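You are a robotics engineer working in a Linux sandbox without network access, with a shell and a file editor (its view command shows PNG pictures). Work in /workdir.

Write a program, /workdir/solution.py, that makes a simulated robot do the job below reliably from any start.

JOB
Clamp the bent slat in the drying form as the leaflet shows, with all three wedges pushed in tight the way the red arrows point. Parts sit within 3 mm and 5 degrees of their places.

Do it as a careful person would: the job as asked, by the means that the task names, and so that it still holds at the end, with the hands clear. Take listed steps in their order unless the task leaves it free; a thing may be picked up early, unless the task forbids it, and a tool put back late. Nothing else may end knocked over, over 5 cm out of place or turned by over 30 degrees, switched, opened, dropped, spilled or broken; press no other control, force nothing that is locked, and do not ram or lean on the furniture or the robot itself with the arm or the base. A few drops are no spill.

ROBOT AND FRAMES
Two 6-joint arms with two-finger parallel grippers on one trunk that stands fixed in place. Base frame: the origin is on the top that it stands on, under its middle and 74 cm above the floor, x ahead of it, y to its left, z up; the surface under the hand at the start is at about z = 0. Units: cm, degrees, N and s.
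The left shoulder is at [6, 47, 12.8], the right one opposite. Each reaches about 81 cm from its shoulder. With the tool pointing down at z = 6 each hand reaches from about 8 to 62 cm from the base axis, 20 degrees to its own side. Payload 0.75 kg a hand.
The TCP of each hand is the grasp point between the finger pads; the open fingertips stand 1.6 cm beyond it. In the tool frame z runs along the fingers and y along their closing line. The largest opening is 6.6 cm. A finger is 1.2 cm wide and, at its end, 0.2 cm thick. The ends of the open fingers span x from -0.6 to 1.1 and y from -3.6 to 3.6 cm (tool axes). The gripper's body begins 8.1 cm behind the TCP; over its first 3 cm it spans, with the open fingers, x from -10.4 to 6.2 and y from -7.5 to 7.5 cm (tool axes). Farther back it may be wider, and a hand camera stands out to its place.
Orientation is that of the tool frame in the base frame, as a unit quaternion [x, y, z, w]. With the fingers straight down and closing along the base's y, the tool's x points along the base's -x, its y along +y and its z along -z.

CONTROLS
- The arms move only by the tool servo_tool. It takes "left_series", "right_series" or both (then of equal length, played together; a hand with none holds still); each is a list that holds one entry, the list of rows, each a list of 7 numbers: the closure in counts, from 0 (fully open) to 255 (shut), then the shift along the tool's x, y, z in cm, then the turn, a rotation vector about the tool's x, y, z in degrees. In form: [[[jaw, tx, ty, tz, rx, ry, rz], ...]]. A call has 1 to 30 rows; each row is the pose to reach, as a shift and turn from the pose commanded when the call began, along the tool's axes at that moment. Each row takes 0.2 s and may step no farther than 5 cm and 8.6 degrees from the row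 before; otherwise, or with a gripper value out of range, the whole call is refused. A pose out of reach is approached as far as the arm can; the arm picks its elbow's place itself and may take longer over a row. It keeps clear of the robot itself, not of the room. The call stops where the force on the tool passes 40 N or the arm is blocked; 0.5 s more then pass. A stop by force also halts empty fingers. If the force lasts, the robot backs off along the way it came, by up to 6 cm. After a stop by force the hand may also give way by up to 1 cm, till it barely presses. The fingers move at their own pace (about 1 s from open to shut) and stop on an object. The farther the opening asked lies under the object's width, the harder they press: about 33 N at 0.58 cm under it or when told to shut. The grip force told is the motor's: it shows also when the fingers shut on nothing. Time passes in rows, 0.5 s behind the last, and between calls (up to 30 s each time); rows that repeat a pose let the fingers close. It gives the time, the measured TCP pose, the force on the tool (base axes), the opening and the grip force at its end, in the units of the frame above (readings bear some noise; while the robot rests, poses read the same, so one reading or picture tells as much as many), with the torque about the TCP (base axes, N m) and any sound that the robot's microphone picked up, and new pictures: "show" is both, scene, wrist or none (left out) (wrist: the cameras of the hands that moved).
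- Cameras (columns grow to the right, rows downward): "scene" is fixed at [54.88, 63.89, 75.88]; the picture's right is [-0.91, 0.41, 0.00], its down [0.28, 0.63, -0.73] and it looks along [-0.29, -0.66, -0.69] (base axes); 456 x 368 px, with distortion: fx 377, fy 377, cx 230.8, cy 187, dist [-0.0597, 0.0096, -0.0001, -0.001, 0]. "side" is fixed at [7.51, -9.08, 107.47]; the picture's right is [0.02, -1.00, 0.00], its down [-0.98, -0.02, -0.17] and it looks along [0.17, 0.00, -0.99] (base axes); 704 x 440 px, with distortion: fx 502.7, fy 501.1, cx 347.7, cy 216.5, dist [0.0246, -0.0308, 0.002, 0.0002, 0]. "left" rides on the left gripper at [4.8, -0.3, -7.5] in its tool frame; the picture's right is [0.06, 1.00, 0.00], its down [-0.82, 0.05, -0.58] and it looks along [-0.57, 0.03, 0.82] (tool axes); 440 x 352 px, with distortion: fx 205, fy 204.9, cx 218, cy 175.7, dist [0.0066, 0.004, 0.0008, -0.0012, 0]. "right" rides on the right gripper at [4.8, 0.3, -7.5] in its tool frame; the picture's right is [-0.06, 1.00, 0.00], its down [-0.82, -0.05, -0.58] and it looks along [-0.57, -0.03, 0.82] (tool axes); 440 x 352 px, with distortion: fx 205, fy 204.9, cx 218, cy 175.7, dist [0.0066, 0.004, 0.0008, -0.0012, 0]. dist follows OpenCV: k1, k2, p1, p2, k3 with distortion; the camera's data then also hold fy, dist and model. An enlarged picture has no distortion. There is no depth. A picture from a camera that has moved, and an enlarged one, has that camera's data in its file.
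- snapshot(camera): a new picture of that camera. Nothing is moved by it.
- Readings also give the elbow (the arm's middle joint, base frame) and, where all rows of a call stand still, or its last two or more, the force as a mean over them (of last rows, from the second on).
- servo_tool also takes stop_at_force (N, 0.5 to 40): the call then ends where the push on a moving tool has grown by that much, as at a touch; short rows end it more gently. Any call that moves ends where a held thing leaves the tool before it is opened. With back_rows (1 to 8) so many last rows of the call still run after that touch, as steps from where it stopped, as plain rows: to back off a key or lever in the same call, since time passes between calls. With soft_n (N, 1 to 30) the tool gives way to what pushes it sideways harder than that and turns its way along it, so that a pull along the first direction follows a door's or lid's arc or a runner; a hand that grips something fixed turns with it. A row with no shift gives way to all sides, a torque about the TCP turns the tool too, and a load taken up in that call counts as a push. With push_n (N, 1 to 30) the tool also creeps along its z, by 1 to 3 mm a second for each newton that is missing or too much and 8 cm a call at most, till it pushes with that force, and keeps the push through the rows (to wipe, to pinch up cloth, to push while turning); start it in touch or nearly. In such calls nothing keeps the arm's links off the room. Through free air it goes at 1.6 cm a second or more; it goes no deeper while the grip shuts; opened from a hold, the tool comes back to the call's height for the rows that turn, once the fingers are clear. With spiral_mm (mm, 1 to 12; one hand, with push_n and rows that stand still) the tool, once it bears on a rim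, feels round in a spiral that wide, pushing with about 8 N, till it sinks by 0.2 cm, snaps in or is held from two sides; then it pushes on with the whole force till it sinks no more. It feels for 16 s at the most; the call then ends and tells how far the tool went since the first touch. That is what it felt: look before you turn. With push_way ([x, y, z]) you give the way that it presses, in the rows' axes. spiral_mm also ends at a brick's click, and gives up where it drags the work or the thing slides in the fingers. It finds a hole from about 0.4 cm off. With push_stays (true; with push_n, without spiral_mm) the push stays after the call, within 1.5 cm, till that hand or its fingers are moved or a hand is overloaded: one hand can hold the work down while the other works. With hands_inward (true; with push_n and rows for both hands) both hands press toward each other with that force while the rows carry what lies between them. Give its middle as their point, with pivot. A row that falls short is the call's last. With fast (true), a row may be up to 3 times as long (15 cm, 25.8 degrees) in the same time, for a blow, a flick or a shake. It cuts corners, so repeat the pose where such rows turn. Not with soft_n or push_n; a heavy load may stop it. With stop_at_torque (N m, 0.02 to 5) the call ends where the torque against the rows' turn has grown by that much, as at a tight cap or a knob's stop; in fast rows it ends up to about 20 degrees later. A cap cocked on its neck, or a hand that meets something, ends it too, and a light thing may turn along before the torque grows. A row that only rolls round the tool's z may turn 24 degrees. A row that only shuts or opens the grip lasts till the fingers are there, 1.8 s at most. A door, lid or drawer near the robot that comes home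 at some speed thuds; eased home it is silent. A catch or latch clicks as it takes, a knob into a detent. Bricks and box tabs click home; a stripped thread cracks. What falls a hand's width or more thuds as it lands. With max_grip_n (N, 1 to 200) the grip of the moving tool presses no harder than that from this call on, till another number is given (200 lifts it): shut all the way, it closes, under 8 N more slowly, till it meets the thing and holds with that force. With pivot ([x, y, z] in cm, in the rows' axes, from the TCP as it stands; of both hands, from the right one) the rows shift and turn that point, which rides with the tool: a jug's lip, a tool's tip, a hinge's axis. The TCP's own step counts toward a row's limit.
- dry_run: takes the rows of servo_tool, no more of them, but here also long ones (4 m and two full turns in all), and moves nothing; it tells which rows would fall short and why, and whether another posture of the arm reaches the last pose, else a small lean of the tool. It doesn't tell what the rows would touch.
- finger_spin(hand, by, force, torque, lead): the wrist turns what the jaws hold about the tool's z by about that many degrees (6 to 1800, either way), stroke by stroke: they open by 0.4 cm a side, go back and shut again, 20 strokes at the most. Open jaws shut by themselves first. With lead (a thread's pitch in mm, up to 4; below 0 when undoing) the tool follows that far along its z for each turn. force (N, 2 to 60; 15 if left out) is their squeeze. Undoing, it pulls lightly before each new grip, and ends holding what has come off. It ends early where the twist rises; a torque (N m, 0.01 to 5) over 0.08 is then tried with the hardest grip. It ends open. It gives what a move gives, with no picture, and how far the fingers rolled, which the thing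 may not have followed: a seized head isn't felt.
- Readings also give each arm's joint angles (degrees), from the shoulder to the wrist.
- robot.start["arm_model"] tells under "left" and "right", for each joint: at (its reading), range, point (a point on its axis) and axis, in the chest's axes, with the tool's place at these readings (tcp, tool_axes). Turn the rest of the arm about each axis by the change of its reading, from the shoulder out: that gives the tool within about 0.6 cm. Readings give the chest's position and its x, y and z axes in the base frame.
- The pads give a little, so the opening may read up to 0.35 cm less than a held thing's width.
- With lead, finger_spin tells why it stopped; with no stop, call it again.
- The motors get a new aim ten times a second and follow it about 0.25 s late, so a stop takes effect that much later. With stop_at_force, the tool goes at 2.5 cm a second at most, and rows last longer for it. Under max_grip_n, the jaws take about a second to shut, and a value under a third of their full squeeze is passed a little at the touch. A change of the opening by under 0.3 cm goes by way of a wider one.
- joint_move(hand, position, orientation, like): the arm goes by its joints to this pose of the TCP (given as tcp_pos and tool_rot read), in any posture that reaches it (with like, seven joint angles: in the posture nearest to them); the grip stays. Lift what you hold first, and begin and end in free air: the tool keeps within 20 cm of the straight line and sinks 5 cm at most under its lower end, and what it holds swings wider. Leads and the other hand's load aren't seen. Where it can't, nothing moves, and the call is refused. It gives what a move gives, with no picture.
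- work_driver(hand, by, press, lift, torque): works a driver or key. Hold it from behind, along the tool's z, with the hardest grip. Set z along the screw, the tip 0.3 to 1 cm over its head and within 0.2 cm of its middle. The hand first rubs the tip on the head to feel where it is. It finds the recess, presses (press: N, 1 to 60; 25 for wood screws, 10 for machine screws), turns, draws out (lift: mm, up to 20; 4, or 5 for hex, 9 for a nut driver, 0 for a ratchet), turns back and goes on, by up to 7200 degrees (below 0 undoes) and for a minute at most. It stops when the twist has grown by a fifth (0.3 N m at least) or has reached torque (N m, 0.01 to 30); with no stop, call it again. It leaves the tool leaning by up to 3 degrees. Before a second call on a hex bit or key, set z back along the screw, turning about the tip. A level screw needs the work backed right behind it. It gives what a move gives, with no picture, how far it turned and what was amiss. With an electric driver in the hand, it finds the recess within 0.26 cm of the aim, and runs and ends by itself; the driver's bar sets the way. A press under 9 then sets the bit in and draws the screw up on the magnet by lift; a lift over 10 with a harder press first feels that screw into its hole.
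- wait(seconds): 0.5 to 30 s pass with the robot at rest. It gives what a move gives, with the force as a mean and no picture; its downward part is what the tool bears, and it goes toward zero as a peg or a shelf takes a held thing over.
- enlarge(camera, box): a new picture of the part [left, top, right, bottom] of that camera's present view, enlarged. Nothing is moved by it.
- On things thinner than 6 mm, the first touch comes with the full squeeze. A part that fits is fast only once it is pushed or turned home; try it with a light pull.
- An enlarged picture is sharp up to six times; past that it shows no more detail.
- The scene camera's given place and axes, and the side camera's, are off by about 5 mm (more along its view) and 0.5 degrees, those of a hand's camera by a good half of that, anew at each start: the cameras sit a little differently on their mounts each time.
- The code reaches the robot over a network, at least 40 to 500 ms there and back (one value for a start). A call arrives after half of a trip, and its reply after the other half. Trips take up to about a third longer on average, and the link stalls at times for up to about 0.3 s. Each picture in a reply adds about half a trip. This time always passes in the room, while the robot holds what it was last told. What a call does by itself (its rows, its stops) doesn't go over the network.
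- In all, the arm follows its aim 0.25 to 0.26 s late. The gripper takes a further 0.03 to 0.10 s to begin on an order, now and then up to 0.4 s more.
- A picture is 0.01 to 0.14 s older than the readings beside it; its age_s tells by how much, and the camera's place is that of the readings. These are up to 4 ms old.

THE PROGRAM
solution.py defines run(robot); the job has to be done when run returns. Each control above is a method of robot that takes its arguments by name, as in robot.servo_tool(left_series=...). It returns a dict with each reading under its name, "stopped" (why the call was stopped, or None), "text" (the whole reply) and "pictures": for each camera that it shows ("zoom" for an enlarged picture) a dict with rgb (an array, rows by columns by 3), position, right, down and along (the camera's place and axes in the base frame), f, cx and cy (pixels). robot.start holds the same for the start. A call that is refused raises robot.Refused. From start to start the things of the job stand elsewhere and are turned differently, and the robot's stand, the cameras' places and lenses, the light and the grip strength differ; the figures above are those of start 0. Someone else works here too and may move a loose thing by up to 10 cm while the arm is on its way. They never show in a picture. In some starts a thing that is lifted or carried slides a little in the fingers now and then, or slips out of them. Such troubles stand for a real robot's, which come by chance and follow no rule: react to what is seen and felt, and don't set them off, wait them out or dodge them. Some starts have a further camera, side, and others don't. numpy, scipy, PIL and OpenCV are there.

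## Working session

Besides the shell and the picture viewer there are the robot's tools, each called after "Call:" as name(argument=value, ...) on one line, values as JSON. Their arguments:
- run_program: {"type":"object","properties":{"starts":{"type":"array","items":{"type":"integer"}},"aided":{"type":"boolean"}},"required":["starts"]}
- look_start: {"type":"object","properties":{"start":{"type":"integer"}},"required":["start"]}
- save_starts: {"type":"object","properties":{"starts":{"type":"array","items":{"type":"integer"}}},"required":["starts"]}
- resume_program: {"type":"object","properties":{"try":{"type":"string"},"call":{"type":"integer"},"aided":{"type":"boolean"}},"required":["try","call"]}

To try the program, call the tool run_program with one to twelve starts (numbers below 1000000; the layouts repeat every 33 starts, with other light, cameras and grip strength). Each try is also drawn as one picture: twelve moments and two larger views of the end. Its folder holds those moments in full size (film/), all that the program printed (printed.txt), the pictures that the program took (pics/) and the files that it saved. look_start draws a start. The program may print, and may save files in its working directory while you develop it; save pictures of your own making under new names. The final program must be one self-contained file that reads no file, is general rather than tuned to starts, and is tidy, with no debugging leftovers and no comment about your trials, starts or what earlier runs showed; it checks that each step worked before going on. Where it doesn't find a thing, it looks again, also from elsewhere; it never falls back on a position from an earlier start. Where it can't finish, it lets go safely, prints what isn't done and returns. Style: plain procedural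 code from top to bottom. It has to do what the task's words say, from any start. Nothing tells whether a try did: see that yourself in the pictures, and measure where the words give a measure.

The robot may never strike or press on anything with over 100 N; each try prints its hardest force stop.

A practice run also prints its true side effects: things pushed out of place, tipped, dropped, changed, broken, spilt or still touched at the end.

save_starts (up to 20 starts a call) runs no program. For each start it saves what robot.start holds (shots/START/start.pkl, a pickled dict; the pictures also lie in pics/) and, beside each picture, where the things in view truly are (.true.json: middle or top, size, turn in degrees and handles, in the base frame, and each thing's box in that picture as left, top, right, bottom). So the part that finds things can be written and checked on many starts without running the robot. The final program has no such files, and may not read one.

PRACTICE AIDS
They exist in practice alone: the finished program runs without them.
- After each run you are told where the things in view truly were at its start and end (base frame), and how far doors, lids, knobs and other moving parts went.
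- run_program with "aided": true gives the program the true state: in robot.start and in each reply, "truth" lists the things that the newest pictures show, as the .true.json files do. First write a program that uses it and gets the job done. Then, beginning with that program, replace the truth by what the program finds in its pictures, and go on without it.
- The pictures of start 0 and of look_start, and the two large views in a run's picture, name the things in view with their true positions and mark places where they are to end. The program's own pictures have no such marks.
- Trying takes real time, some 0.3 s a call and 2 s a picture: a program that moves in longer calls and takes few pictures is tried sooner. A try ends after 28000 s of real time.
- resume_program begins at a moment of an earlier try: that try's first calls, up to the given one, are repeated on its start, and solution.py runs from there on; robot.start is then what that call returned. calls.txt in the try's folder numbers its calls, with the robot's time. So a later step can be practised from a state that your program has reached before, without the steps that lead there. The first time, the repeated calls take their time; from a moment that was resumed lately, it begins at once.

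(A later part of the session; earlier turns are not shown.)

```bash
cd /workdir && ls dev src && wc -l src/* && cat dev/build.sh && cat dev/hook.py && cat dev/t_job.py
```

```text
dev:
acc.pkl
base0.py
build.sh
cal1.pkl
cal1.py
cal2.pkl
cal2.py
cal3.py
crop.py
det.py
det2.py
dims.py
dims2.py
dims3.py
fing.py
fits.py
fitted.pkl
fitted2.pkl
fr.py
gmm.py
gmm2.py
hand.py
hook.py
lag.pkl
lag.py
lay.py
leafm.py
m.py
mont.py
o.sh
off.py
sends.py
sol.py
stats.py
stats2.py
t_close.py
t_force.py
t_job.py
t_leaf.py
t_pin.py
t_replay.py
t_survey.py
tri.py
vis0.py

src:
10_geometry.py
20_arm.py
30_views.py
40_finding.py
50_planning.py
60_handling.py
90_run.py
  285 src/10_geometry.py
  327 src/20_arm.py
  254 src/30_views.py
  276 src/40_finding.py
  177 src/50_planning.py
  278 src/60_handling.py
  265 src/90_run.py
 1862 total
#!/bin/bash
cd /workdir; cat src/*.py > solution.py
if [ -n "$1" ]; then cat dev/hook.py dev/$1 >> solution.py; fi
cat src/*.py > dev/sol.py; python3 -m py_compile solution.py


# ======== development hooks
import pickle, sys, time, traceback, functools
np.set_printoptions(precision=2, suppress=True, linewidth=200)
OUT = open('out.txt', 'w')
def say(*a): print('%6.1f' % WORLD.get('reply', {}).get('time_s', 0), *a, file=OUT, flush=True)
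def print(*a, _p=print, **k):
    if 'file' not in k: say('PRINT', *a)
    _p(*a, **k)
def dump(name, **kw):
    W = {k: v for k, v in WORLD.items() if k not in ('robot', 'reply', 'views', 'first_views')}
    W['reply'] = {k: v for k, v in WORLD['reply'].items() if k != 'pictures'}
    pickle.dump(dict(W=W, **kw), open(name + '.pkl', 'wb'))
VIEWS, FITS = [], []
def brief(m): return '%s yaw %.1f tilt %.1f' % (m[:3, 3], bearing(m[:3, 0]), np.degrees(np.arccos(np.clip(abs(m[2, 2]), -1, 1))))
def wrapped(name, after=None, before=None):
    f = globals()[name]
    def g(*a, **k):
        c = before(*a, **k) if before else None
        t = time.process_time(); r = f(*a, **k); WORLD['cpu'] = time.process_time() - t
        if after: after(r, c, *a, **k)
        return r
    globals()[name] = g
def _mv(v, c, hand, picture, reply):
    v['id'] = len(VIEWS); VIEWS.append((hand, picture, {k: x for k, x in reply.items() if k != 'pictures'}))
wrapped('make_view', _mv)
def _fit(r, c, views, kind, edges, place, *a, **k):
    WORLD['fit'] = 'v%s share %.2f n %d' % ([v['id'] for v in views], r[2], r[3])
    if kind and len(views) < 3: FITS.append((kind, [(v['id'], place(r[0], v)) for v in views], r[2], r[3]))
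wrapped('fit_edges', _fit)
wrapped('send', lambda r, c, hand, goals, **o: (r['stopped'] or o) and say('    send', hand, {k: v for k, v in o.items() if k != 'push_way'}, 'moved', tool_pose(hand)[:3, 3] - c, 'F', r[hand + '_contact_force'], (r['stopped'] or '')[:160], [l for l in r['text'].split('\n') if 'spiral' in l or 'sound' in l][:2]), lambda hand, *a, **k: tool_pose(hand)[:3, 3])
wrapped('settle', lambda r, c, hand, goal, *a, **k: r > 0.15 and say('    settle', hand, 'left %.2f' % r, tool_pose(hand)[:3, 3] - goal[:3, 3], 'in %.1f s' % (WORLD['reply']['time_s'] - c)), lambda *a, **k: WORLD['reply']['time_s'])
wrapped('search', lambda r, c, views, kind, *a, **k: say('  search', kind, [v['id'] for v in views][:4], ['%s t%.2f' % (brief(t['pose']), t['trust']) for t in r], 'cpu %.1f' % WORLD['cpu']))
wrapped('plan_carry', lambda r, c, thing, *a: say('  plan', thing['kind'], thing['pose'][:3, 3], 'cost %.1f' % r['cost'], r.get('hand'), r.get('grip'), r.get('final'), 'cpu %.1f' % WORLD['cpu']))
wrapped('pick_up', lambda r, c, thing, plan: say(' pick', thing['kind'], r, 'opening', opening(plan['hand'])), lambda thing, plan: say(' PICK', thing['kind'], plan['hand'], brief(plan['from'] @ GRIPS[thing['kind']][plan['grip']]['pose']), '->', brief(plan['to'] @ GRIPS[thing['kind']][plan['grip']]['pose'])))
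wrapped('lies_as_known', lambda r, c, views, thing, *a: say('   lies', thing['kind'], r, WORLD['fit'], 'change', untwist(inv(c) @ thing['pose'])), lambda views, thing, *a: thing['pose'])
wrapped('measure_in_hand', lambda r, c, hand, *a: say('   in hand', WORLD['fit'], 'change', untwist(shift(-FINGERTIP) @ WORLD['held'][hand]['in_hand'] @ inv(c) @ shift(FINGERTIP)), 'opening', opening(hand)), lambda hand, *a: WORLD['held'][hand]['in_hand'])
wrapped('align_on_form', lambda r, c, view: say('   form', WORLD['fit'], untwist(inv(form_pose()) @ r @ form_pose())))
wrapped('inspect', lambda r, c, thing, station, *a: say(' ERROR', thing['kind'], station, r))
wrapped('plan_push', lambda r, c, thing, spot, d, length, *a, **k: say(' push', thing['kind'], r[0], brief(r[1]), 'length %.2f' % length))
wrapped('let_go', None, lambda hand: say(' let go', hand, brief(inv(form_pose()) @ tool_pose(hand) @ WORLD['held'][hand]['in_hand']), 'F', WORLD['reply'][hand + '_contact_force']))
def _offs(r, c, things, *a):
    if len(things) == 2:
        st = int(np.argmin([norm(apply(inv(form_pose()), things[1]['pose'][:3, 3])[:2] - h) for h in HOLES]))
        say('  offset', st, '%.3f' % ((things[0]['pose'][:3, 3] - apply(things[1]['pose'], [0, 0, PIN_LENGTH - DOG_LENGTH / 2])) @ arrow_direction(st)), r['hand'], 'w', misplacement(things[0], st), 'd', misplacement(things[1], st)[:5], 'view %.0f' % wrap(bearing(camera_pose(r)[:3, 1]) - bearing(arrow_direction(st))))
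wrapped('look_on_form', _offs)
wrapped('wedge_excess', lambda r, c, w, st: say(' EXCESS', st, '%.3f' % r))
wrapped('push', lambda r, c, thing, stance, d, start, end: say(' PUSHED', thing['kind'], 'from %.2f to %.2f went %.3f' % (start, end, r)))
wrapped('see_to', None, lambda *a: say('STEP', *a))
LOG = []
wrapped('send', lambda r, c, hand, goals, **o: LOG.append(dict(hand=hand, cmd=inverse(hand, WORLD['arms'][hand]['command']), read=inverse(hand, read_pose(hand, r)), before=c, t=r['time_s'], ok=WORLD['arms'][hand]['in_step'] and not o, held=hand in WORLD['held'], path=np.array([inverse(hand, g) for g in goals]))), lambda hand, *a, **k: (inverse(hand, WORLD['arms'][hand]['command']), inverse(hand, read_pose(hand, WORLD['reply']))))
CREEP = []
wrapped('send', lambda r, c, hand, goals, **o: len(goals) == 2 and goals[0] is goals[1] and CREEP.append('%.2f>%.2f' % (norm(goals[0][:3, 3] - c[0]), (apply(tool_pose(hand), FINGERTIP) - c[1]) @ unit(goals[0][:3, 3] - c[0]))), lambda hand, *a, **k: (WORLD['arms'][hand]['command'][:3, 3].copy(), apply(tool_pose(hand), FINGERTIP)))
wrapped('push', lambda *a: (say('  creep', *CREEP), CREEP.clear()))
def guarded(robot, fn):
    try: fn(robot)
    except Exception as e: say('EXC', [(f.name, f.lineno) for f in traceback.extract_tb(e.__traceback__) if f.name != 'g'][2:]); print(repr(e)[:200])
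    finally:
        say('form', WORLD['calibration'][:4], 'cpu %.0f' % time.process_time()); dump('end', views=VIEWS, fits=FITS, log=LOG, truth=robot.start.get('truth')); OUT.flush()
job = run
def run(robot): guarded(robot, job)
```

```bash
cd /workdir && cat src/10_geometry.py src/20_arm.py
```

```text
"""Clamps the bent slat in the drying form, in the leaflet's order: slat, curved block, three dogs, three wedges.

The hand cameras find the form, which also serves to calibrate both arms, and then the loose parts. Each part is
measured before it is gripped, again in the hand, and once more in its place. Poses are 4 x 4 matrices in the true
base frame; units are cm, degrees and N.
"""
import itertools

import cv2
import numpy as np
from numpy.linalg import inv, norm
from scipy.ndimage import gaussian_filter1d
from scipy.spatial.transform import Rotation


class Trouble(Exception):
    """A step can't be finished; the text says what is amiss."""


# ---------------------------------------------------------------- poses

def rot_x(angle):
    c, s = np.cos(np.radians(angle)), np.sin(np.radians(angle))
    return np.array([[1, 0, 0], [0, c, -s], [0, s, c]])


def rot_y(angle):
    c, s = np.cos(np.radians(angle)), np.sin(np.radians(angle))
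    return np.array([[c, 0, s], [0, 1, 0], [-s, 0, c]])


def rot_z(angle):
    c, s = np.cos(np.radians(angle)), np.sin(np.radians(angle))
    return np.array([[c, -s, 0], [s, c, 0], [0, 0, 1]])


def rot_vec(vector):
    return cv2.Rodrigues(np.radians(np.array(vector, float)))[0]


def pose(rotation=np.eye(3), position=(0, 0, 0)):
    matrix = np.eye(4)
    matrix[:3, :3], matrix[:3, 3] = rotation, position
    return matrix


def shift(*vector):
    return pose(position=np.ravel(vector))


def twist(six):
    return pose(rot_vec(six[3:6]), six[:3])


def untwist(matrix):
    return np.r_[matrix[:3, 3], Rotation.from_matrix(matrix[:3, :3]).as_rotvec(degrees=True)]


def apply(matrix, points):
    return np.asarray(points, float) @ matrix[:3, :3].T + matrix[:3, 3]


def unit(vectors):
    return vectors / (norm(vectors, axis=-1, keepdims=True) + 1e-12)


def bearing(vector):
    return np.degrees(np.arctan2(vector[1], vector[0]))


def wrap(angle):
    return (angle + 180) % 360 - 180


def pointing_down(yaw, tilt=0.0):
    """Tool axes with the camera looking towards yaw; a positive tilt makes it look more steeply down."""
    return rot_z(yaw) @ rot_y(180 + tilt)


# ---------------------------------------------------------------- shapes
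# A solid is an upright prism: (outline counter-clockwise, bottom, top).
# A row of edges is: point, direction, and the normals of the two faces that meet there.
# A row of skin is: point, normal, area.

BOARD_TOP = 2.75
ARC_CENTRE = 30.6
ARC_HALF_ANGLE = 27.05
SLAT_RADII, SLAT_HEIGHT, SLAT_CROWN = (30.0, 31.2), 4.9, 1.22
BLOCK_RADII, BLOCK_HEIGHT = (31.2, 33.2), 3.0
STATIONS = (18.0, 0.0, -18.0)
HOLES = np.array([[-3.81, 11.41], [-5.66, 0.25], [-3.98, -10.93]])
DOG_RADIUS, DOG_LENGTH, PIN_LENGTH = 1.2, 7.6, 2.0
DOG_PROFILE = [(0, 0), (0.57, 0), (0.79, 0.28), (0.79, PIN_LENGTH), (DOG_RADIUS, PIN_LENGTH), (DOG_RADIUS, 7.2),
               (0.88, DOG_LENGTH), (0, DOG_LENGTH)]
WEDGE_OUTLINE, WEDGE_HEIGHT = np.array([[-3.2, -1.2], [3.2, -0.56], [3.2, 0.56], [-3.2, 1.2]]), 4.2
SHEET_HALF_WIDTH, SHEET_LENGTH, SHEET_LEAN, LEAFLET_DEPTH = 21.0, 29.7, 27.0, 19.3


def rectangle(x0, x1, y0, y1):
    return np.array([[x0, y0], [x1, y0], [x1, y1], [x0, y1]], float)


def circle(centre, radius, corners=12):
    angles = np.linspace(0, 2 * np.pi, corners, endpoint=False)
    return np.array(centre) + radius * np.c_[np.cos(angles), np.sin(angles)]


def arc(centre_x, radius, half_angle, pieces=18):
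    angles = np.radians(np.linspace(-half_angle, half_angle, pieces + 1))
    return np.c_[centre_x - radius * np.cos(angles), -radius * np.sin(angles)]


def station_frame(angle, radius, height=0.0):
    """A frame on the form's arc, with x along the red arrows and y away from the former."""
    return shift(ARC_CENTRE, 0, height) @ pose(rot_z(90 - angle)) @ shift(0, radius, 0)


def prism_edges(outline, bottom, top, spacing=0.5):
    """Edges of a prism; with no bottom, those of a mark drawn at the height top."""
    sides = np.roll(outline, -1, 0) - outline
    along = np.c_[unit(sides), np.zeros(len(sides))]
    out = along @ rot_z(90)
    rows = []
    for k, side in enumerate(sides):
        count = max(1, round(norm(side) / spacing))
        for point in outline[k] + np.outer((np.arange(count) + 0.5) / count, side):
            rows.append([*point, top, *along[k], 0, 0, 1, *(out[k] if bottom is not None else (0, 0, -1))])
            if bottom is not None:
                rows.append([*point, bottom, *along[k], 0, 0, -1, *out[k]])
        if bottom is not None and along[k] @ along[k - 1] < 0.9:
            for z in np.arange(bottom + spacing / 2, top, spacing):
                rows.append([*outline[k], z, 0, 0, 1, *out[k - 1], *out[k]])
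    return np.array(rows)


def face_skin(corners, spacing):
    """Skin of a four-sided face whose corners run counter-clockwise as seen from outside."""
    a, b, c, d = np.array(corners, float)
    wide, high = max(1, round(norm(b - a + c - d) / 2 / spacing)), max(1, round(norm(d - a) / spacing))
    area = np.cross(c - a, d - b) / 2
    return [[*((a + (b - a) * u) * (1 - v) + (d + (c - d) * u) * v), *unit(area), norm(area) / wide / high]
            for u in (np.arange(wide) + 0.5) / wide for v in (np.arange(high) + 0.5) / high]


def prism_shape(outline, height, spacing, edge_spacing):
    """A loose part that is a prism; its outline pairs off from both ends into four-sided pieces."""
    low = np.c_[outline, np.full(len(outline), -height / 2)]
    high = low * [1, 1, -1]
    skin = []
    for k in range(len(outline)):
        skin += face_skin([low[k - 1], low[k], high[k], high[k - 1]], spacing)
    for k in range(len(outline) // 2 - 1):
        skin += face_skin(high[[k, k + 1, -k - 2, -k - 1]], spacing)
        skin += face_skin(low[[-k - 1, -k - 2, k + 1, k]], spacing)
    return {"solids": [(outline, -height / 2, height / 2)], "skin": np.array(skin),
            "edges": prism_edges(outline, -height / 2, height / 2, edge_spacing)}


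def band_outline(radii, share):
    inner, outer = (arc(np.mean(radii), radius, share * ARC_HALF_ANGLE, round(18 * share)) for radius in radii)
    return np.r_[outer, inner[::-1]]


def band_shape(radii, height, crown):
    """The slat or the block, whose top falls by crown to its ends; x runs from its middle to the arc's centre.

    The ends count several times over, as they alone tell where it is along its own curve.
    """
    shape = prism_shape(band_outline(radii, 1), height, 1.3, 0.5)
    edges = shape["edges"] = np.repeat(shape["edges"], np.where(abs(shape["edges"][:, 3]) > 0.8, 4, 1), axis=0)
    fall = crown / (np.mean(radii) * np.sin(np.radians(ARC_HALF_ANGLE))) ** 2
    edges[:, 5] -= (edges[:, 2] / height + 0.5) * 2 * fall * edges[:, 1] * edges[:, 4]
    for rows in (edges, shape["skin"]):
        rows[:, 2] -= (rows[:, 2] / height + 0.5) * fall * rows[:, 1] ** 2
    shape["solids"] = [(band_outline(radii, share), -height / 2, height / 2 - crown * share ** 2)
                       for share in ((1, 0.7, 0.35) if crown else (1,))]
    return shape


def dog_shape():
    """The dog, with its origin in its middle and z towards its head."""
    profile = np.array([[r, 0, z - DOG_LENGTH / 2] for r, z in DOG_PROFILE])
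    normals = unit(np.diff(profile, axis=0)) @ rot_y(-90)
    edges, skin = [], []
    for k, (a, b) in enumerate(zip(profile, profile[1:])):
        for angle in range(0, 360, 15):
            here, before, after = rot_z(angle), rot_z(angle - 7.5), rot_z(angle + 7.5)
            if k:
                edges.append(np.r_[here @ a, here[:, 1], here @ normals[k - 1], here @ normals[k]])
            for part in np.arange(0.15, abs(b[2] - a[2]), 0.3) / norm(b - a):
                edges.append(np.r_[here @ (a + (b - a) * part), here @ unit(b - a),
                                   before @ normals[k], after @ normals[k]])
        for angle in range(0, 360, 36):
            here, after = rot_z(angle), rot_z(angle + 36)
            skin += face_skin([here @ a, after @ a, after @ b, here @ b], 0.9)
    shoulder = PIN_LENGTH - DOG_LENGTH / 2
    return {"edges": np.array(edges), "skin": np.array(skin),
            "solids": [(circle((0, 0), DOG_RADIUS - 0.02), shoulder, DOG_LENGTH / 2 - 0.5),
                       (circle((0, 0), 0.78), shoulder, DOG_LENGTH / 2),
                       (circle((0, 0), 0.7, 8), 0.2 - DOG_LENGTH / 2, shoulder)]}


def form_shape():
    """The form, with its origin on the table under the board's middle and x from the holes to the former."""
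    solids = [(rectangle(-8.98, 8.98, -18, 18), 0, BOARD_TOP),
              (np.r_[arc(ARC_CENTRE - 0.03, 30.0, 26.98), [[8.23, -13.61], [8.23, 13.61]]], BOARD_TOP, 6.0)]
    for side in (1, -1):
        stop = np.c_[rectangle(*sorted((0, side * 1.5)), 28.65, 33.2), np.zeros(4)]
        solids.append((apply(station_frame(side * 27.58, 0), stop)[:, :2], BOARD_TOP, 4.8))
    marks = [circle(hole, 0.805) for hole in HOLES]
    marks += [circle(screw, 0.41, 6) for screw in itertools.product((7.57, -7.57), (16.615, -16.615))]
    arrow = [[-4.79, 0.2], [-4.79, -0.2], [-3.21, -0.2], [-3.21, -0.69], [-2.02, 0], [-3.21, 0.69], [-3.21, 0.2]]
    marks += [apply(station_frame(angle, 36.66), np.c_[arrow, np.zeros(7)])[:, :2] for angle in STATIONS]
    edges = [prism_edges(*solid, 0.6) for solid in solids] + [prism_edges(mark, None, BOARD_TOP) for mark in marks]
    return {"solids": solids, "edges": np.vstack(edges)}


def leaflet_shape():
    """The leaflet's easel, with its origin in the middle of the front foot, x to the back, y up and z along it."""
    up = rot_z(-SHEET_LEAN)[:, 1]
    facing = rot_z(-SHEET_LEAN) @ [-1, 0, 0]
    skin = []
    for inset, weight in ((0.75, 1), (-0.75, -1)):
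        spots = [(inset, z) for z in np.linspace(-19, 19, 14)]
        spots += [(rise, side * (SHEET_HALF_WIDTH - inset)) for rise in range(2, 24, 3) for side in (1, -1)]
        skin += [[*(up * rise + [0, 0, z]), *facing, weight] for rise, z in spots]
    outline = np.array([[0, 0], [LEAFLET_DEPTH, 0], up[:2] * SHEET_LENGTH])
    return {"solids": [(outline, -SHEET_HALF_WIDTH, SHEET_HALF_WIDTH)], "skin": np.array(skin)}


SHAPES = {
    "form": form_shape(),
    "leaflet": leaflet_shape(),
    "slat": band_shape(SLAT_RADII, SLAT_HEIGHT, SLAT_CROWN),
    "block": band_shape(BLOCK_RADII, BLOCK_HEIGHT, 0),
    "dog": dog_shape(),
    "wedge": prism_shape(WEDGE_OUTLINE, WEDGE_HEIGHT, 0.9, 0.3),
    "stand": prism_shape(rectangle(-8.5, 8.5, -1.8, 1.8), 2.6, 1.3, 0.5),
}


def cross_2d(a, b):
    return a[..., 0] * b[..., 1] - a[..., 1] * b[..., 0]


def first_hit(thing, origin, rays):
    """How far along each ray, in lengths of that ray, the thing is met."""
    local = inv(thing["pose"])
    origin, all_rays = apply(local, origin), rays @ local[:3, :3].T + 1e-9
    nearest = np.full(len(rays), np.inf)
    for outline, bottom, top in SHAPES[thing["kind"]]["solids"]:
        box = (np.array([[*outline.min(0), bottom], [*outline.max(0), top]]) - origin)[:, None] / all_rays
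        near = np.maximum(box.min(0).max(1), 0) < box.max(0).min(1)
        if not near.any():
            continue
        rays = all_rays[near]
        sides, corners = np.roll(outline, -1, 0) - outline, outline - origin[:2]
        across = cross_2d(rays[:, None], sides) + 1e-12
        far, along = cross_2d(corners, sides) / across, cross_2d(corners, rays[:, None]) / across
        crossing, z = (along >= 0) & (along < 1), origin[2] + far * rays[:, 2:]
        hit = np.where(crossing & (far > 0) & (z > bottom) & (z < top), far, np.inf).min(1)
        for level in (bottom, top):
            reach = (level - origin[2]) / rays[:, 2]
            inside = (crossing & (far > reach[:, None])).sum(1) % 2 == 1
            hit = np.where(inside & (reach > 0), np.minimum(hit, reach), hit)
        nearest[near] = np.minimum(nearest[near], hit)
    return nearest


def distance_to(thing, points, within=7.0):
    """Signed distance of points from a thing, told up to about the distance within."""
    points = apply(inv(thing["pose"]), points)
    nearest = np.full(len(points), within)
    for outline, bottom, top in SHAPES[thing["kind"]]["solids"]:
        near = ((points > np.r_[outline.min(0), bottom] - within) & (points < np.r_[outline.max(0), top] + within)).all(1)
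        if near.any():
            sides, offsets = np.roll(outline, -1, 0) - outline, points[near, None, :2] - outline
            along = np.clip((offsets * sides).sum(2) / (sides * sides).sum(1), 0, 1)
            flat = norm(offsets - along[..., None] * sides, axis=2).min(1)
            spans = (offsets[..., 1] >= 0) != (offsets[..., 1] >= sides[:, 1])
            inside = (spans & (cross_2d(sides, offsets) * sides[:, 1] > 0)).sum(1) % 2 == 1
            flat, high = np.where(inside, -flat, flat), np.maximum(bottom - points[near, 2], points[near, 2] - top)
            gap = np.hypot(np.maximum(flat, 0), np.maximum(high, 0)) + np.minimum(np.maximum(flat, high), 0)
            nearest[near] = np.minimum(nearest[near], gap)
    return nearest


# ---------------------------------------------------------------- the arms and their calibration
# Joints: heading, shoulder, elbow, forearm roll, wrist pitch, tool spin.
# The calibration holds the form's x, y, z and yaw, then for each arm six joint offsets and its camera's mount error.

SHOULDER = {"left": np.array([6, 47, 12.8]), "right": np.array([6, -47, 12.8])}
UPPER_ARM, FOREARM, HAND_LENGTH, ELBOW_BEND = 30.6, 30.0, 20.0, 11.25
JOINT_LOW, JOINT_HIGH = np.array([-150, -98, 31, -110, 18, -166]), np.array([150, 67, 168, 110, 121, 166])
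HALF_PLAY = np.array([0.11, 0.5, 0.33, 0.1, 0.15, 0.15])
OFFSETS = {"left": slice(4, 10), "right": slice(16, 22)}
MOUNT = {"left": slice(10, 16), "right": slice(22, 28)}
CALIBRATION_SPREAD = np.array([20, 20, 0.15, 30] + 2 * [1.0, 0.5, 0.5, 2.5, 2.5, 2.5, 0.2, 0.2, 0.4, 0.25, 0.25, 0.25])
OTHER = {"left": "right", "right": "left"}
FULL_OPENING = 6.6
FINGERTIP = np.array([0.37, 0, 1.53])
CAMERA = np.array([4.8, 0, -7.5])

WORLD = {}


def elbow_of(hand, joints):
    return SHOULDER[hand] + rot_z(joints[0]) @ rot_y(joints[1] + ELBOW_BEND)[:, 2] * UPPER_ARM


def forward(hand, joints):
    forearm = rot_z(joints[0]) @ rot_y(joints[1] + joints[2])
    axes = forearm @ rot_z(joints[3]) @ rot_y(joints[4]) @ rot_z(joints[5])
    return pose(axes, elbow_of(hand, joints) + forearm[:, 2] * FOREARM + axes[:, 2] * HAND_LENGTH)


def inverse(hand, tool):
    """Joint angles for a tool pose; out of reach, the elbow comes out straight."""
    wrist = tool[:3, 3] - HAND_LENGTH * tool[:3, 2] - SHOULDER[hand]
    out, far = np.hypot(*wrist[:2]), norm(wrist)
    upper = np.arctan2(out, wrist[2]) - np.arccos(min(1, (UPPER_ARM ** 2 + far ** 2 - FOREARM ** 2) / (2 * UPPER_ARM * far)))
    fore = np.degrees(np.arctan2(out - UPPER_ARM * np.sin(upper), wrist[2] - UPPER_ARM * np.cos(upper)))
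    upper, heading = np.degrees(upper) - ELBOW_BEND, bearing(wrist)
    rest = (rot_z(heading) @ rot_y(fore)).T @ tool[:3, :3]
    return np.array([heading, upper, fore - upper, bearing(rest[:, 2]), np.degrees(np.arccos(np.clip(rest[2, 2], -1, 1))),
                     bearing([-rest[2, 0], rest[2, 1]])])


def joint_margin(hand, tool):
    """Degrees left to the nearest joint limit; below zero where the pose is out of reach."""
    joints = inverse(hand, tool) - WORLD["calibration"][OFFSETS[hand]]
    return min((joints - JOINT_LOW).min(), (JOINT_HIGH - joints).min())


def correction(hand, joints, calibration):
    """Turns a pose as read at these joint angles into the true one."""
    return forward(hand, joints + calibration[OFFSETS[hand]]) @ inv(forward(hand, joints))


def read_pose(hand, reply):
    return pose(Rotation.from_quat(reply[hand + "_tool_rot"]).as_matrix(), reply[hand + "_tcp_pos"])


def tool_pose(hand):
    read = read_pose(hand, WORLD["reply"])
    return correction(hand, inverse(hand, read), WORLD["calibration"]) @ read


def opening(hand):
    return WORLD["reply"][hand + "_grip_width"]


def form_pose(calibration=None):
    calibration = WORLD["calibration"] if calibration is None else calibration
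    return pose(rot_z(calibration[3]), calibration[:3])


def obstacles(skip=()):
    """The form and all things known, but for those held or named."""
    skip = [*skip, *WORLD["held"].values()]
    things = [{"kind": "form", "pose": form_pose()}] if WORLD["form_found"] else []
    return things + [thing for thing in WORLD["things"] if not any(thing is other for other in skip)]


# ---------------------------------------------------------------- clearance

def finger_section(z, width):
    """Least and greatest x, then inner and outer y, of a finger at a height z of the tool frame."""
    back = min(FINGERTIP[2] - z, 5.0)
    return -0.12 - 0.5 * back, 0.86 + 0.3 * back, width / 2 + 0.07 * back, width / 2 + 0.15 + 0.47 * back


def finger_points(width):
    points = []
    for z in (FINGERTIP[2], 1.0, 0.4, -0.3, -1.2, -2.3, -3.5, -5.2):
        x0, x1, inner, outer = finger_section(z, width)
        points += [[x, side * y, z] for x in np.linspace(x0, x1, 3 if z > 0 else 4)
                   for y in (inner, outer) for side in (1, -1)]
    return np.array(points)


BODY_BALLS = np.array(
    [[x, y, z, 1.2] for x in (-2.4, -0.5, 1.4) for y in np.linspace(-6.5, 6.5, 8) for z in (-8.3, -10.3)]
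    + [[x, y, z, 1.3] for x, z in ((-9.3, -9.3), (-7, -10.5), (-7.5, -12.5), (-5, -11.5)) for y in (-1.3, 1.3)]
    + [[5, 0, -8.3, 1.4], [3.5, 0, -8.6, 1.0]] + [[0, 0, z, 4.0] for z in (-14, -17, -20)])


def arm_balls(hand, tool, width):
    """The fingers, hand and forearm as rows of centre and radius."""
    elbow, wrist = elbow_of(hand, inverse(hand, tool)), apply(tool, [0, 0, -HAND_LENGTH])
    fingers = apply(tool, finger_points(width))
    return np.r_[np.c_[fingers, np.zeros(len(fingers))], np.c_[apply(tool, BODY_BALLS[:, :3]), BODY_BALLS[:, 3]],
                 np.c_[np.linspace(elbow, wrist, 6)[:-1], np.full(5, 4.0)]]


def room_distance(points):
    """Distance from the table, the wall behind the leaflet, the arms' feet and the trunk."""
    gaps = [points[:, 2] - WORLD["calibration"][2], WORLD["wall"] - points[:, 0]]
    posts = [(0, 0, 5.8, 9.0), (-2, 0, 4.5, 80.0)]
    posts += [(6, y, radius, top) for y in (47, -47) for radius, top in ((10.3, 2.0), (6.8, 16.0))]
    for x, y, radius, top in posts:
        gaps.append(np.maximum(np.hypot(points[:, 0] - x, points[:, 1] - y) - radius, points[:, 2] - top))
    return np.min(gaps, axis=0)


def balls_clearance(balls, things):
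    gaps = np.min([room_distance(balls[:, :3])] + [distance_to(thing, balls[:, :3]) for thing in things], axis=0)
    return (gaps - balls[:, 3]).min()


def arms_apart(hand, tool, other_tool):
    """Gap between the two arms, with each hand taken as a few large balls."""
    spots = np.array([[0, 0, -2, 4], [0, 4, -7, 4.5], [0, -4, -7, 4.5], [-7, 0, -11, 4.5], [2, 0, -9, 4.5], [0, 0, -15, 4.5]])
    both = []
    for side, placed in ((hand, tool), (OTHER[hand], other_tool)):
        forearm = np.linspace(elbow_of(side, inverse(side, placed)), apply(placed, [0, 0, -HAND_LENGTH]), 6)
        both.append(np.r_[np.c_[apply(placed, spots[:, :3]), spots[:, 3]], np.c_[forearm, np.full(6, 4.5)]])
    return (norm(both[0][:, None, :3] - both[1][:, :3], axis=2) - both[0][:, 3:] - both[1][:, 3]).min()


def clearance(hand, tool, width):
    """Least gap around the arm, and what it holds, at a pose on its way."""
    balls = arm_balls(hand, tool, width)
    held = WORLD["held"].get(hand)
    if held:
        points = apply(tool @ held["in_hand"], SHAPES[held["kind"]]["edges"][::3, :3])
        balls = np.r_[balls, np.c_[points, np.zeros(len(points))]]
    return min(balls_clearance(balls, obstacles()), arms_apart(hand, tool, tool_pose(OTHER[hand])))


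# ---------------------------------------------------------------- motion

def limited_rows(start, goals):
    """Goals with poses put in between wherever one row would step too far."""
    rows = []
    for goal in goals:
        step = untwist(inv(start) @ goal)
        count = int(max(norm(step[:3]) / 4.8, norm(step[3:]) / 8.2)) + 1
        rows += [start @ twist(step * (k + 1) / count) for k in range(count)]
        start = goal
    return rows


def send(hand, goals, **options):
    """Plays commanded poses and keeps track of where the command stands afterwards."""
    arm = WORLD["arms"][hand]
    goals, jaw = limited_rows(arm["command"], goals), int(round(255 * (1 - arm["jaw"] / FULL_OPENING)))
    while goals:
        rows = [untwist(inv(arm["command"]) @ goal) for goal in goals[:30]]
        count = next((k for k, row in enumerate(rows) if norm(row[3:]) > 160), len(rows))
        series = [[[jaw, *map(float, row)] for row in rows[:count]]]
        reply = WORLD["reply"] = WORLD["robot"].servo_tool(**{hand + "_series": series}, **options)
        read, played, goals = read_pose(hand, reply), [arm["command"]] + goals[:count], goals[count:]
        arm["command"] = played[-1].copy()
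        if reply["stopped"]:
            line = [a @ twist(untwist(inv(a) @ b) * share) for a, b in zip(played, played[1:]) for share in np.linspace(0, 1, 5)]
            arm["command"] = min(line, key=lambda goal: norm(untwist(inv(goal) @ read) * [1, 1, 1, 0.3, 0.3, 0.3]))
            arm["in_step"], goals = False, []
        miss = untwist(inv(arm["command"]) @ read)
        if norm(miss[:3]) > 4 or norm(miss[3:]) > 6 or "push_n" in options:
            arm["command"], arm["in_step"] = forward(hand, inverse(hand, read) + arm["bias"]), False
    return reply


def get_in_step(hand):
    """In free air, makes the command known again: rows count from it, and a stop or a push leaves it uncertain."""
    arm = WORLD["arms"][hand]
    if not arm["in_step"]:
        command = forward(hand, inverse(hand, read_pose(hand, WORLD["reply"])) + arm["bias"])
        try:
            WORLD["reply"] = WORLD["robot"].joint_move(
                hand=hand, position=command[:3, 3].tolist(), orientation=Rotation.from_matrix(command[:3, :3]).as_quat().tolist(),
                like=list(WORLD["reply"][hand + "_joint angles"]))
            arm["command"], arm["in_step"] = command, True
        except WORLD["robot"].Refused as refusal:
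            print("the command stays as estimated:", refusal)


def drive(hand, path, **options):
    """Moves through true poses, leading each joint by the play that friction gives it."""
    arm = WORLD["arms"][hand]
    start = joints = inverse(hand, read_pose(hand, WORLD["reply"]))
    lead = np.clip((inverse(hand, arm["command"]) - joints - arm["bias"]) / HALF_PLAY, -1, 1)
    goals = []
    for tool in path:
        wanted = inverse(hand, tool) - WORLD["calibration"][OFFSETS[hand]]
        lead, joints = np.clip(lead + (wanted - joints) / 0.12, -1, 1), wanted
        goals.append(forward(hand, joints + arm["bias"] + lead * HALF_PLAY))
    reply = send(hand, goals, **options)
    if not reply["stopped"] and not options:
        reached = inverse(hand, read_pose(hand, reply))
        lag = inverse(hand, arm["command"]) - reached
        moved = (abs(lead) == 1) & (abs(reached - start) > 0.15) & (abs(joints - start) < 12)
        bias = np.where(moved, lag - lead * HALF_PLAY, np.clip(arm["bias"], lag - HALF_PLAY, lag + HALF_PLAY))
        arm["bias"] = np.clip(bias, -2.5, 2.5)
    return reply


def eased(length):
    """Shares of a way for each row, slow at both ends; length is the number of rows at full speed."""
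    count = int(1.4 * length) + 2
    t = np.arange(1, count + 1) / count
    return t * t * (3 - 2 * t)


def straight(start, goal, step):
    way = untwist(inv(start) @ goal)
    return [start @ twist(way * share) for share in eased(max(norm(way[:3]) / step, norm(way[3:]) / 6))]


def move(hand, goal, step=2.0, **options):
    return drive(hand, straight(tool_pose(hand), goal, step), **options)


def settle(hand, goal, tolerance=0.1, point=FINGERTIP, tries=6):
    """Corrects in free air till a point of the tool is within tolerance sideways; gives the miss that is left."""
    for attempt in range(tries + 1):
        miss = apply(goal, point) - apply(tool_pose(hand), point)
        size = norm(miss * [1, 1, 0.5])
        if size < tolerance or attempt == tries:
            return size
        drive(hand, [goal])


def set_jaw(hand, width):
    arm = WORLD["arms"][hand]
    arm["jaw"] = float(np.clip(width, 0, FULL_OPENING))
    return send(hand, [arm["command"]] * 3)


def way_state(hand, tool):
    """Wrist centre, yaw (unwound as the tool's spin joint has it) and tilt: the terms in which ways are laid."""
    level = tool[:3, :3] @ pointing_down(0).T
    yaw = bearing([level[0, 0] + level[1, 1], level[1, 0] - level[0, 1]])
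    joints = inverse(hand, tool)
    yaw = joints[0] - joints[5] + wrap(yaw - joints[0] + joints[5])
    tilt = Rotation.from_matrix(pointing_down(yaw).T @ tool[:3, :3]).as_rotvec(degrees=True)
    return np.r_[apply(tool, [0, 0, -HAND_LENGTH]), yaw, tilt[:2]]


def way_pose(state):
    axes = pointing_down(state[3]) @ rot_vec([*state[4:], 0])
    return pose(axes, state[:3] + HAND_LENGTH * axes[:, 2])


def raised(hand, state, height):
    """The state with its wrist at least that high, drawn in towards the shoulder where the reach asks for it."""
    wrist = np.r_[state[:2], max(state[2], height)] - SHOULDER[hand]
    wrist[:2] *= min(1, np.sqrt(max(59.0 ** 2 - wrist[2] ** 2, 1)) / norm(wrist[:2]))
    return np.r_[wrist + SHOULDER[hand], state[3:]]


def way_through(states):
    states = np.array(states)
    steps = np.diff(states, axis=0)
    lengths = np.maximum((norm(steps[:, :3], axis=1) + 0.35 * norm(steps[:, 4:], axis=1)) / 4.2, norm(steps[:, 3:], axis=1) / 7.5)
    marks = np.r_[0, np.cumsum(lengths + 1e-6)]
    return [way_pose(np.array([np.interp(share * marks[-1], marks, column) for column in states.T]))
            for share in eased(marks[-1])]


def plan_way(hand, goal):
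    """The lowest simple way to the goal that keeps clear of everything, or else the clearest."""
    start = tool_pose(hand)
    width = max(opening(hand), WORLD["arms"][hand]["jaw"])
    wanted = min(2.0, clearance(hand, start, width) - 0.2, clearance(hand, goal, width) - 0.2)
    slack = min(0, joint_margin(hand, start), joint_margin(hand, goal)) - 2
    first, last = way_state(hand, start), way_state(hand, goal)
    best = (-np.inf, None)
    for height, radius in itertools.product((0, 31, 34, 37, 41, 46, 52), (None, 36)):
        states = [first, raised(hand, first, height), raised(hand, last, height), last]
        if radius:
            middle = (states[1] + states[2]) / 2
            middle[:2] = SHOULDER[hand][:2] + radius * unit(middle[:2] - SHOULDER[hand][:2])
            states[2:2] = [np.r_[middle[:3], states[1][3:]], np.r_[middle[:3], states[2][3:]]]
        way, gap = way_through(states), np.inf
        for k, tool in enumerate(way):
            near_end = min(norm(tool[:3, 3] - end[:3, 3]) for end in (start, goal))
            gap = min(gap, clearance(hand, tool, width) - min(2.0, wanted + 0.15 * near_end),
                      (joint_margin(hand, tool) - slack) / 3)
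            if gap < best[0]:
                break
        if gap >= 0:
            return way
        best = max(best, (gap, way), key=lambda entry: entry[0])
    if best[0] < -2.0:
        raise Trouble(f"the {hand} arm finds no clear way")
    return best[1]


def travel(hand, goal):
    """Goes to a pose in free air."""
    for _ in range(2):
        get_in_step(hand)
        stopped = drive(hand, plan_way(hand, goal))["stopped"]
        miss = untwist(inv(goal) @ tool_pose(hand))
        if stopped:
            raise Trouble(f"the {hand} arm was stopped on its way: {stopped}")
        if norm(miss[:3]) < 1.8 and norm(miss[3:]) < 4:
            return
    WORLD["shunned"].append((hand, goal))
    raise Trouble(f"the {hand} arm doesn't get to where it was sent")


def parking_pose(hand):
    side = np.sign(SHOULDER[hand][1])
    return pose(pointing_down(-20 * side), (30, 42 * side, 28))


def park(hand):
    if norm(tool_pose(hand)[:3, 3] - parking_pose(hand)[:3, 3]) > 3:
        travel(hand, parking_pose(hand))
```

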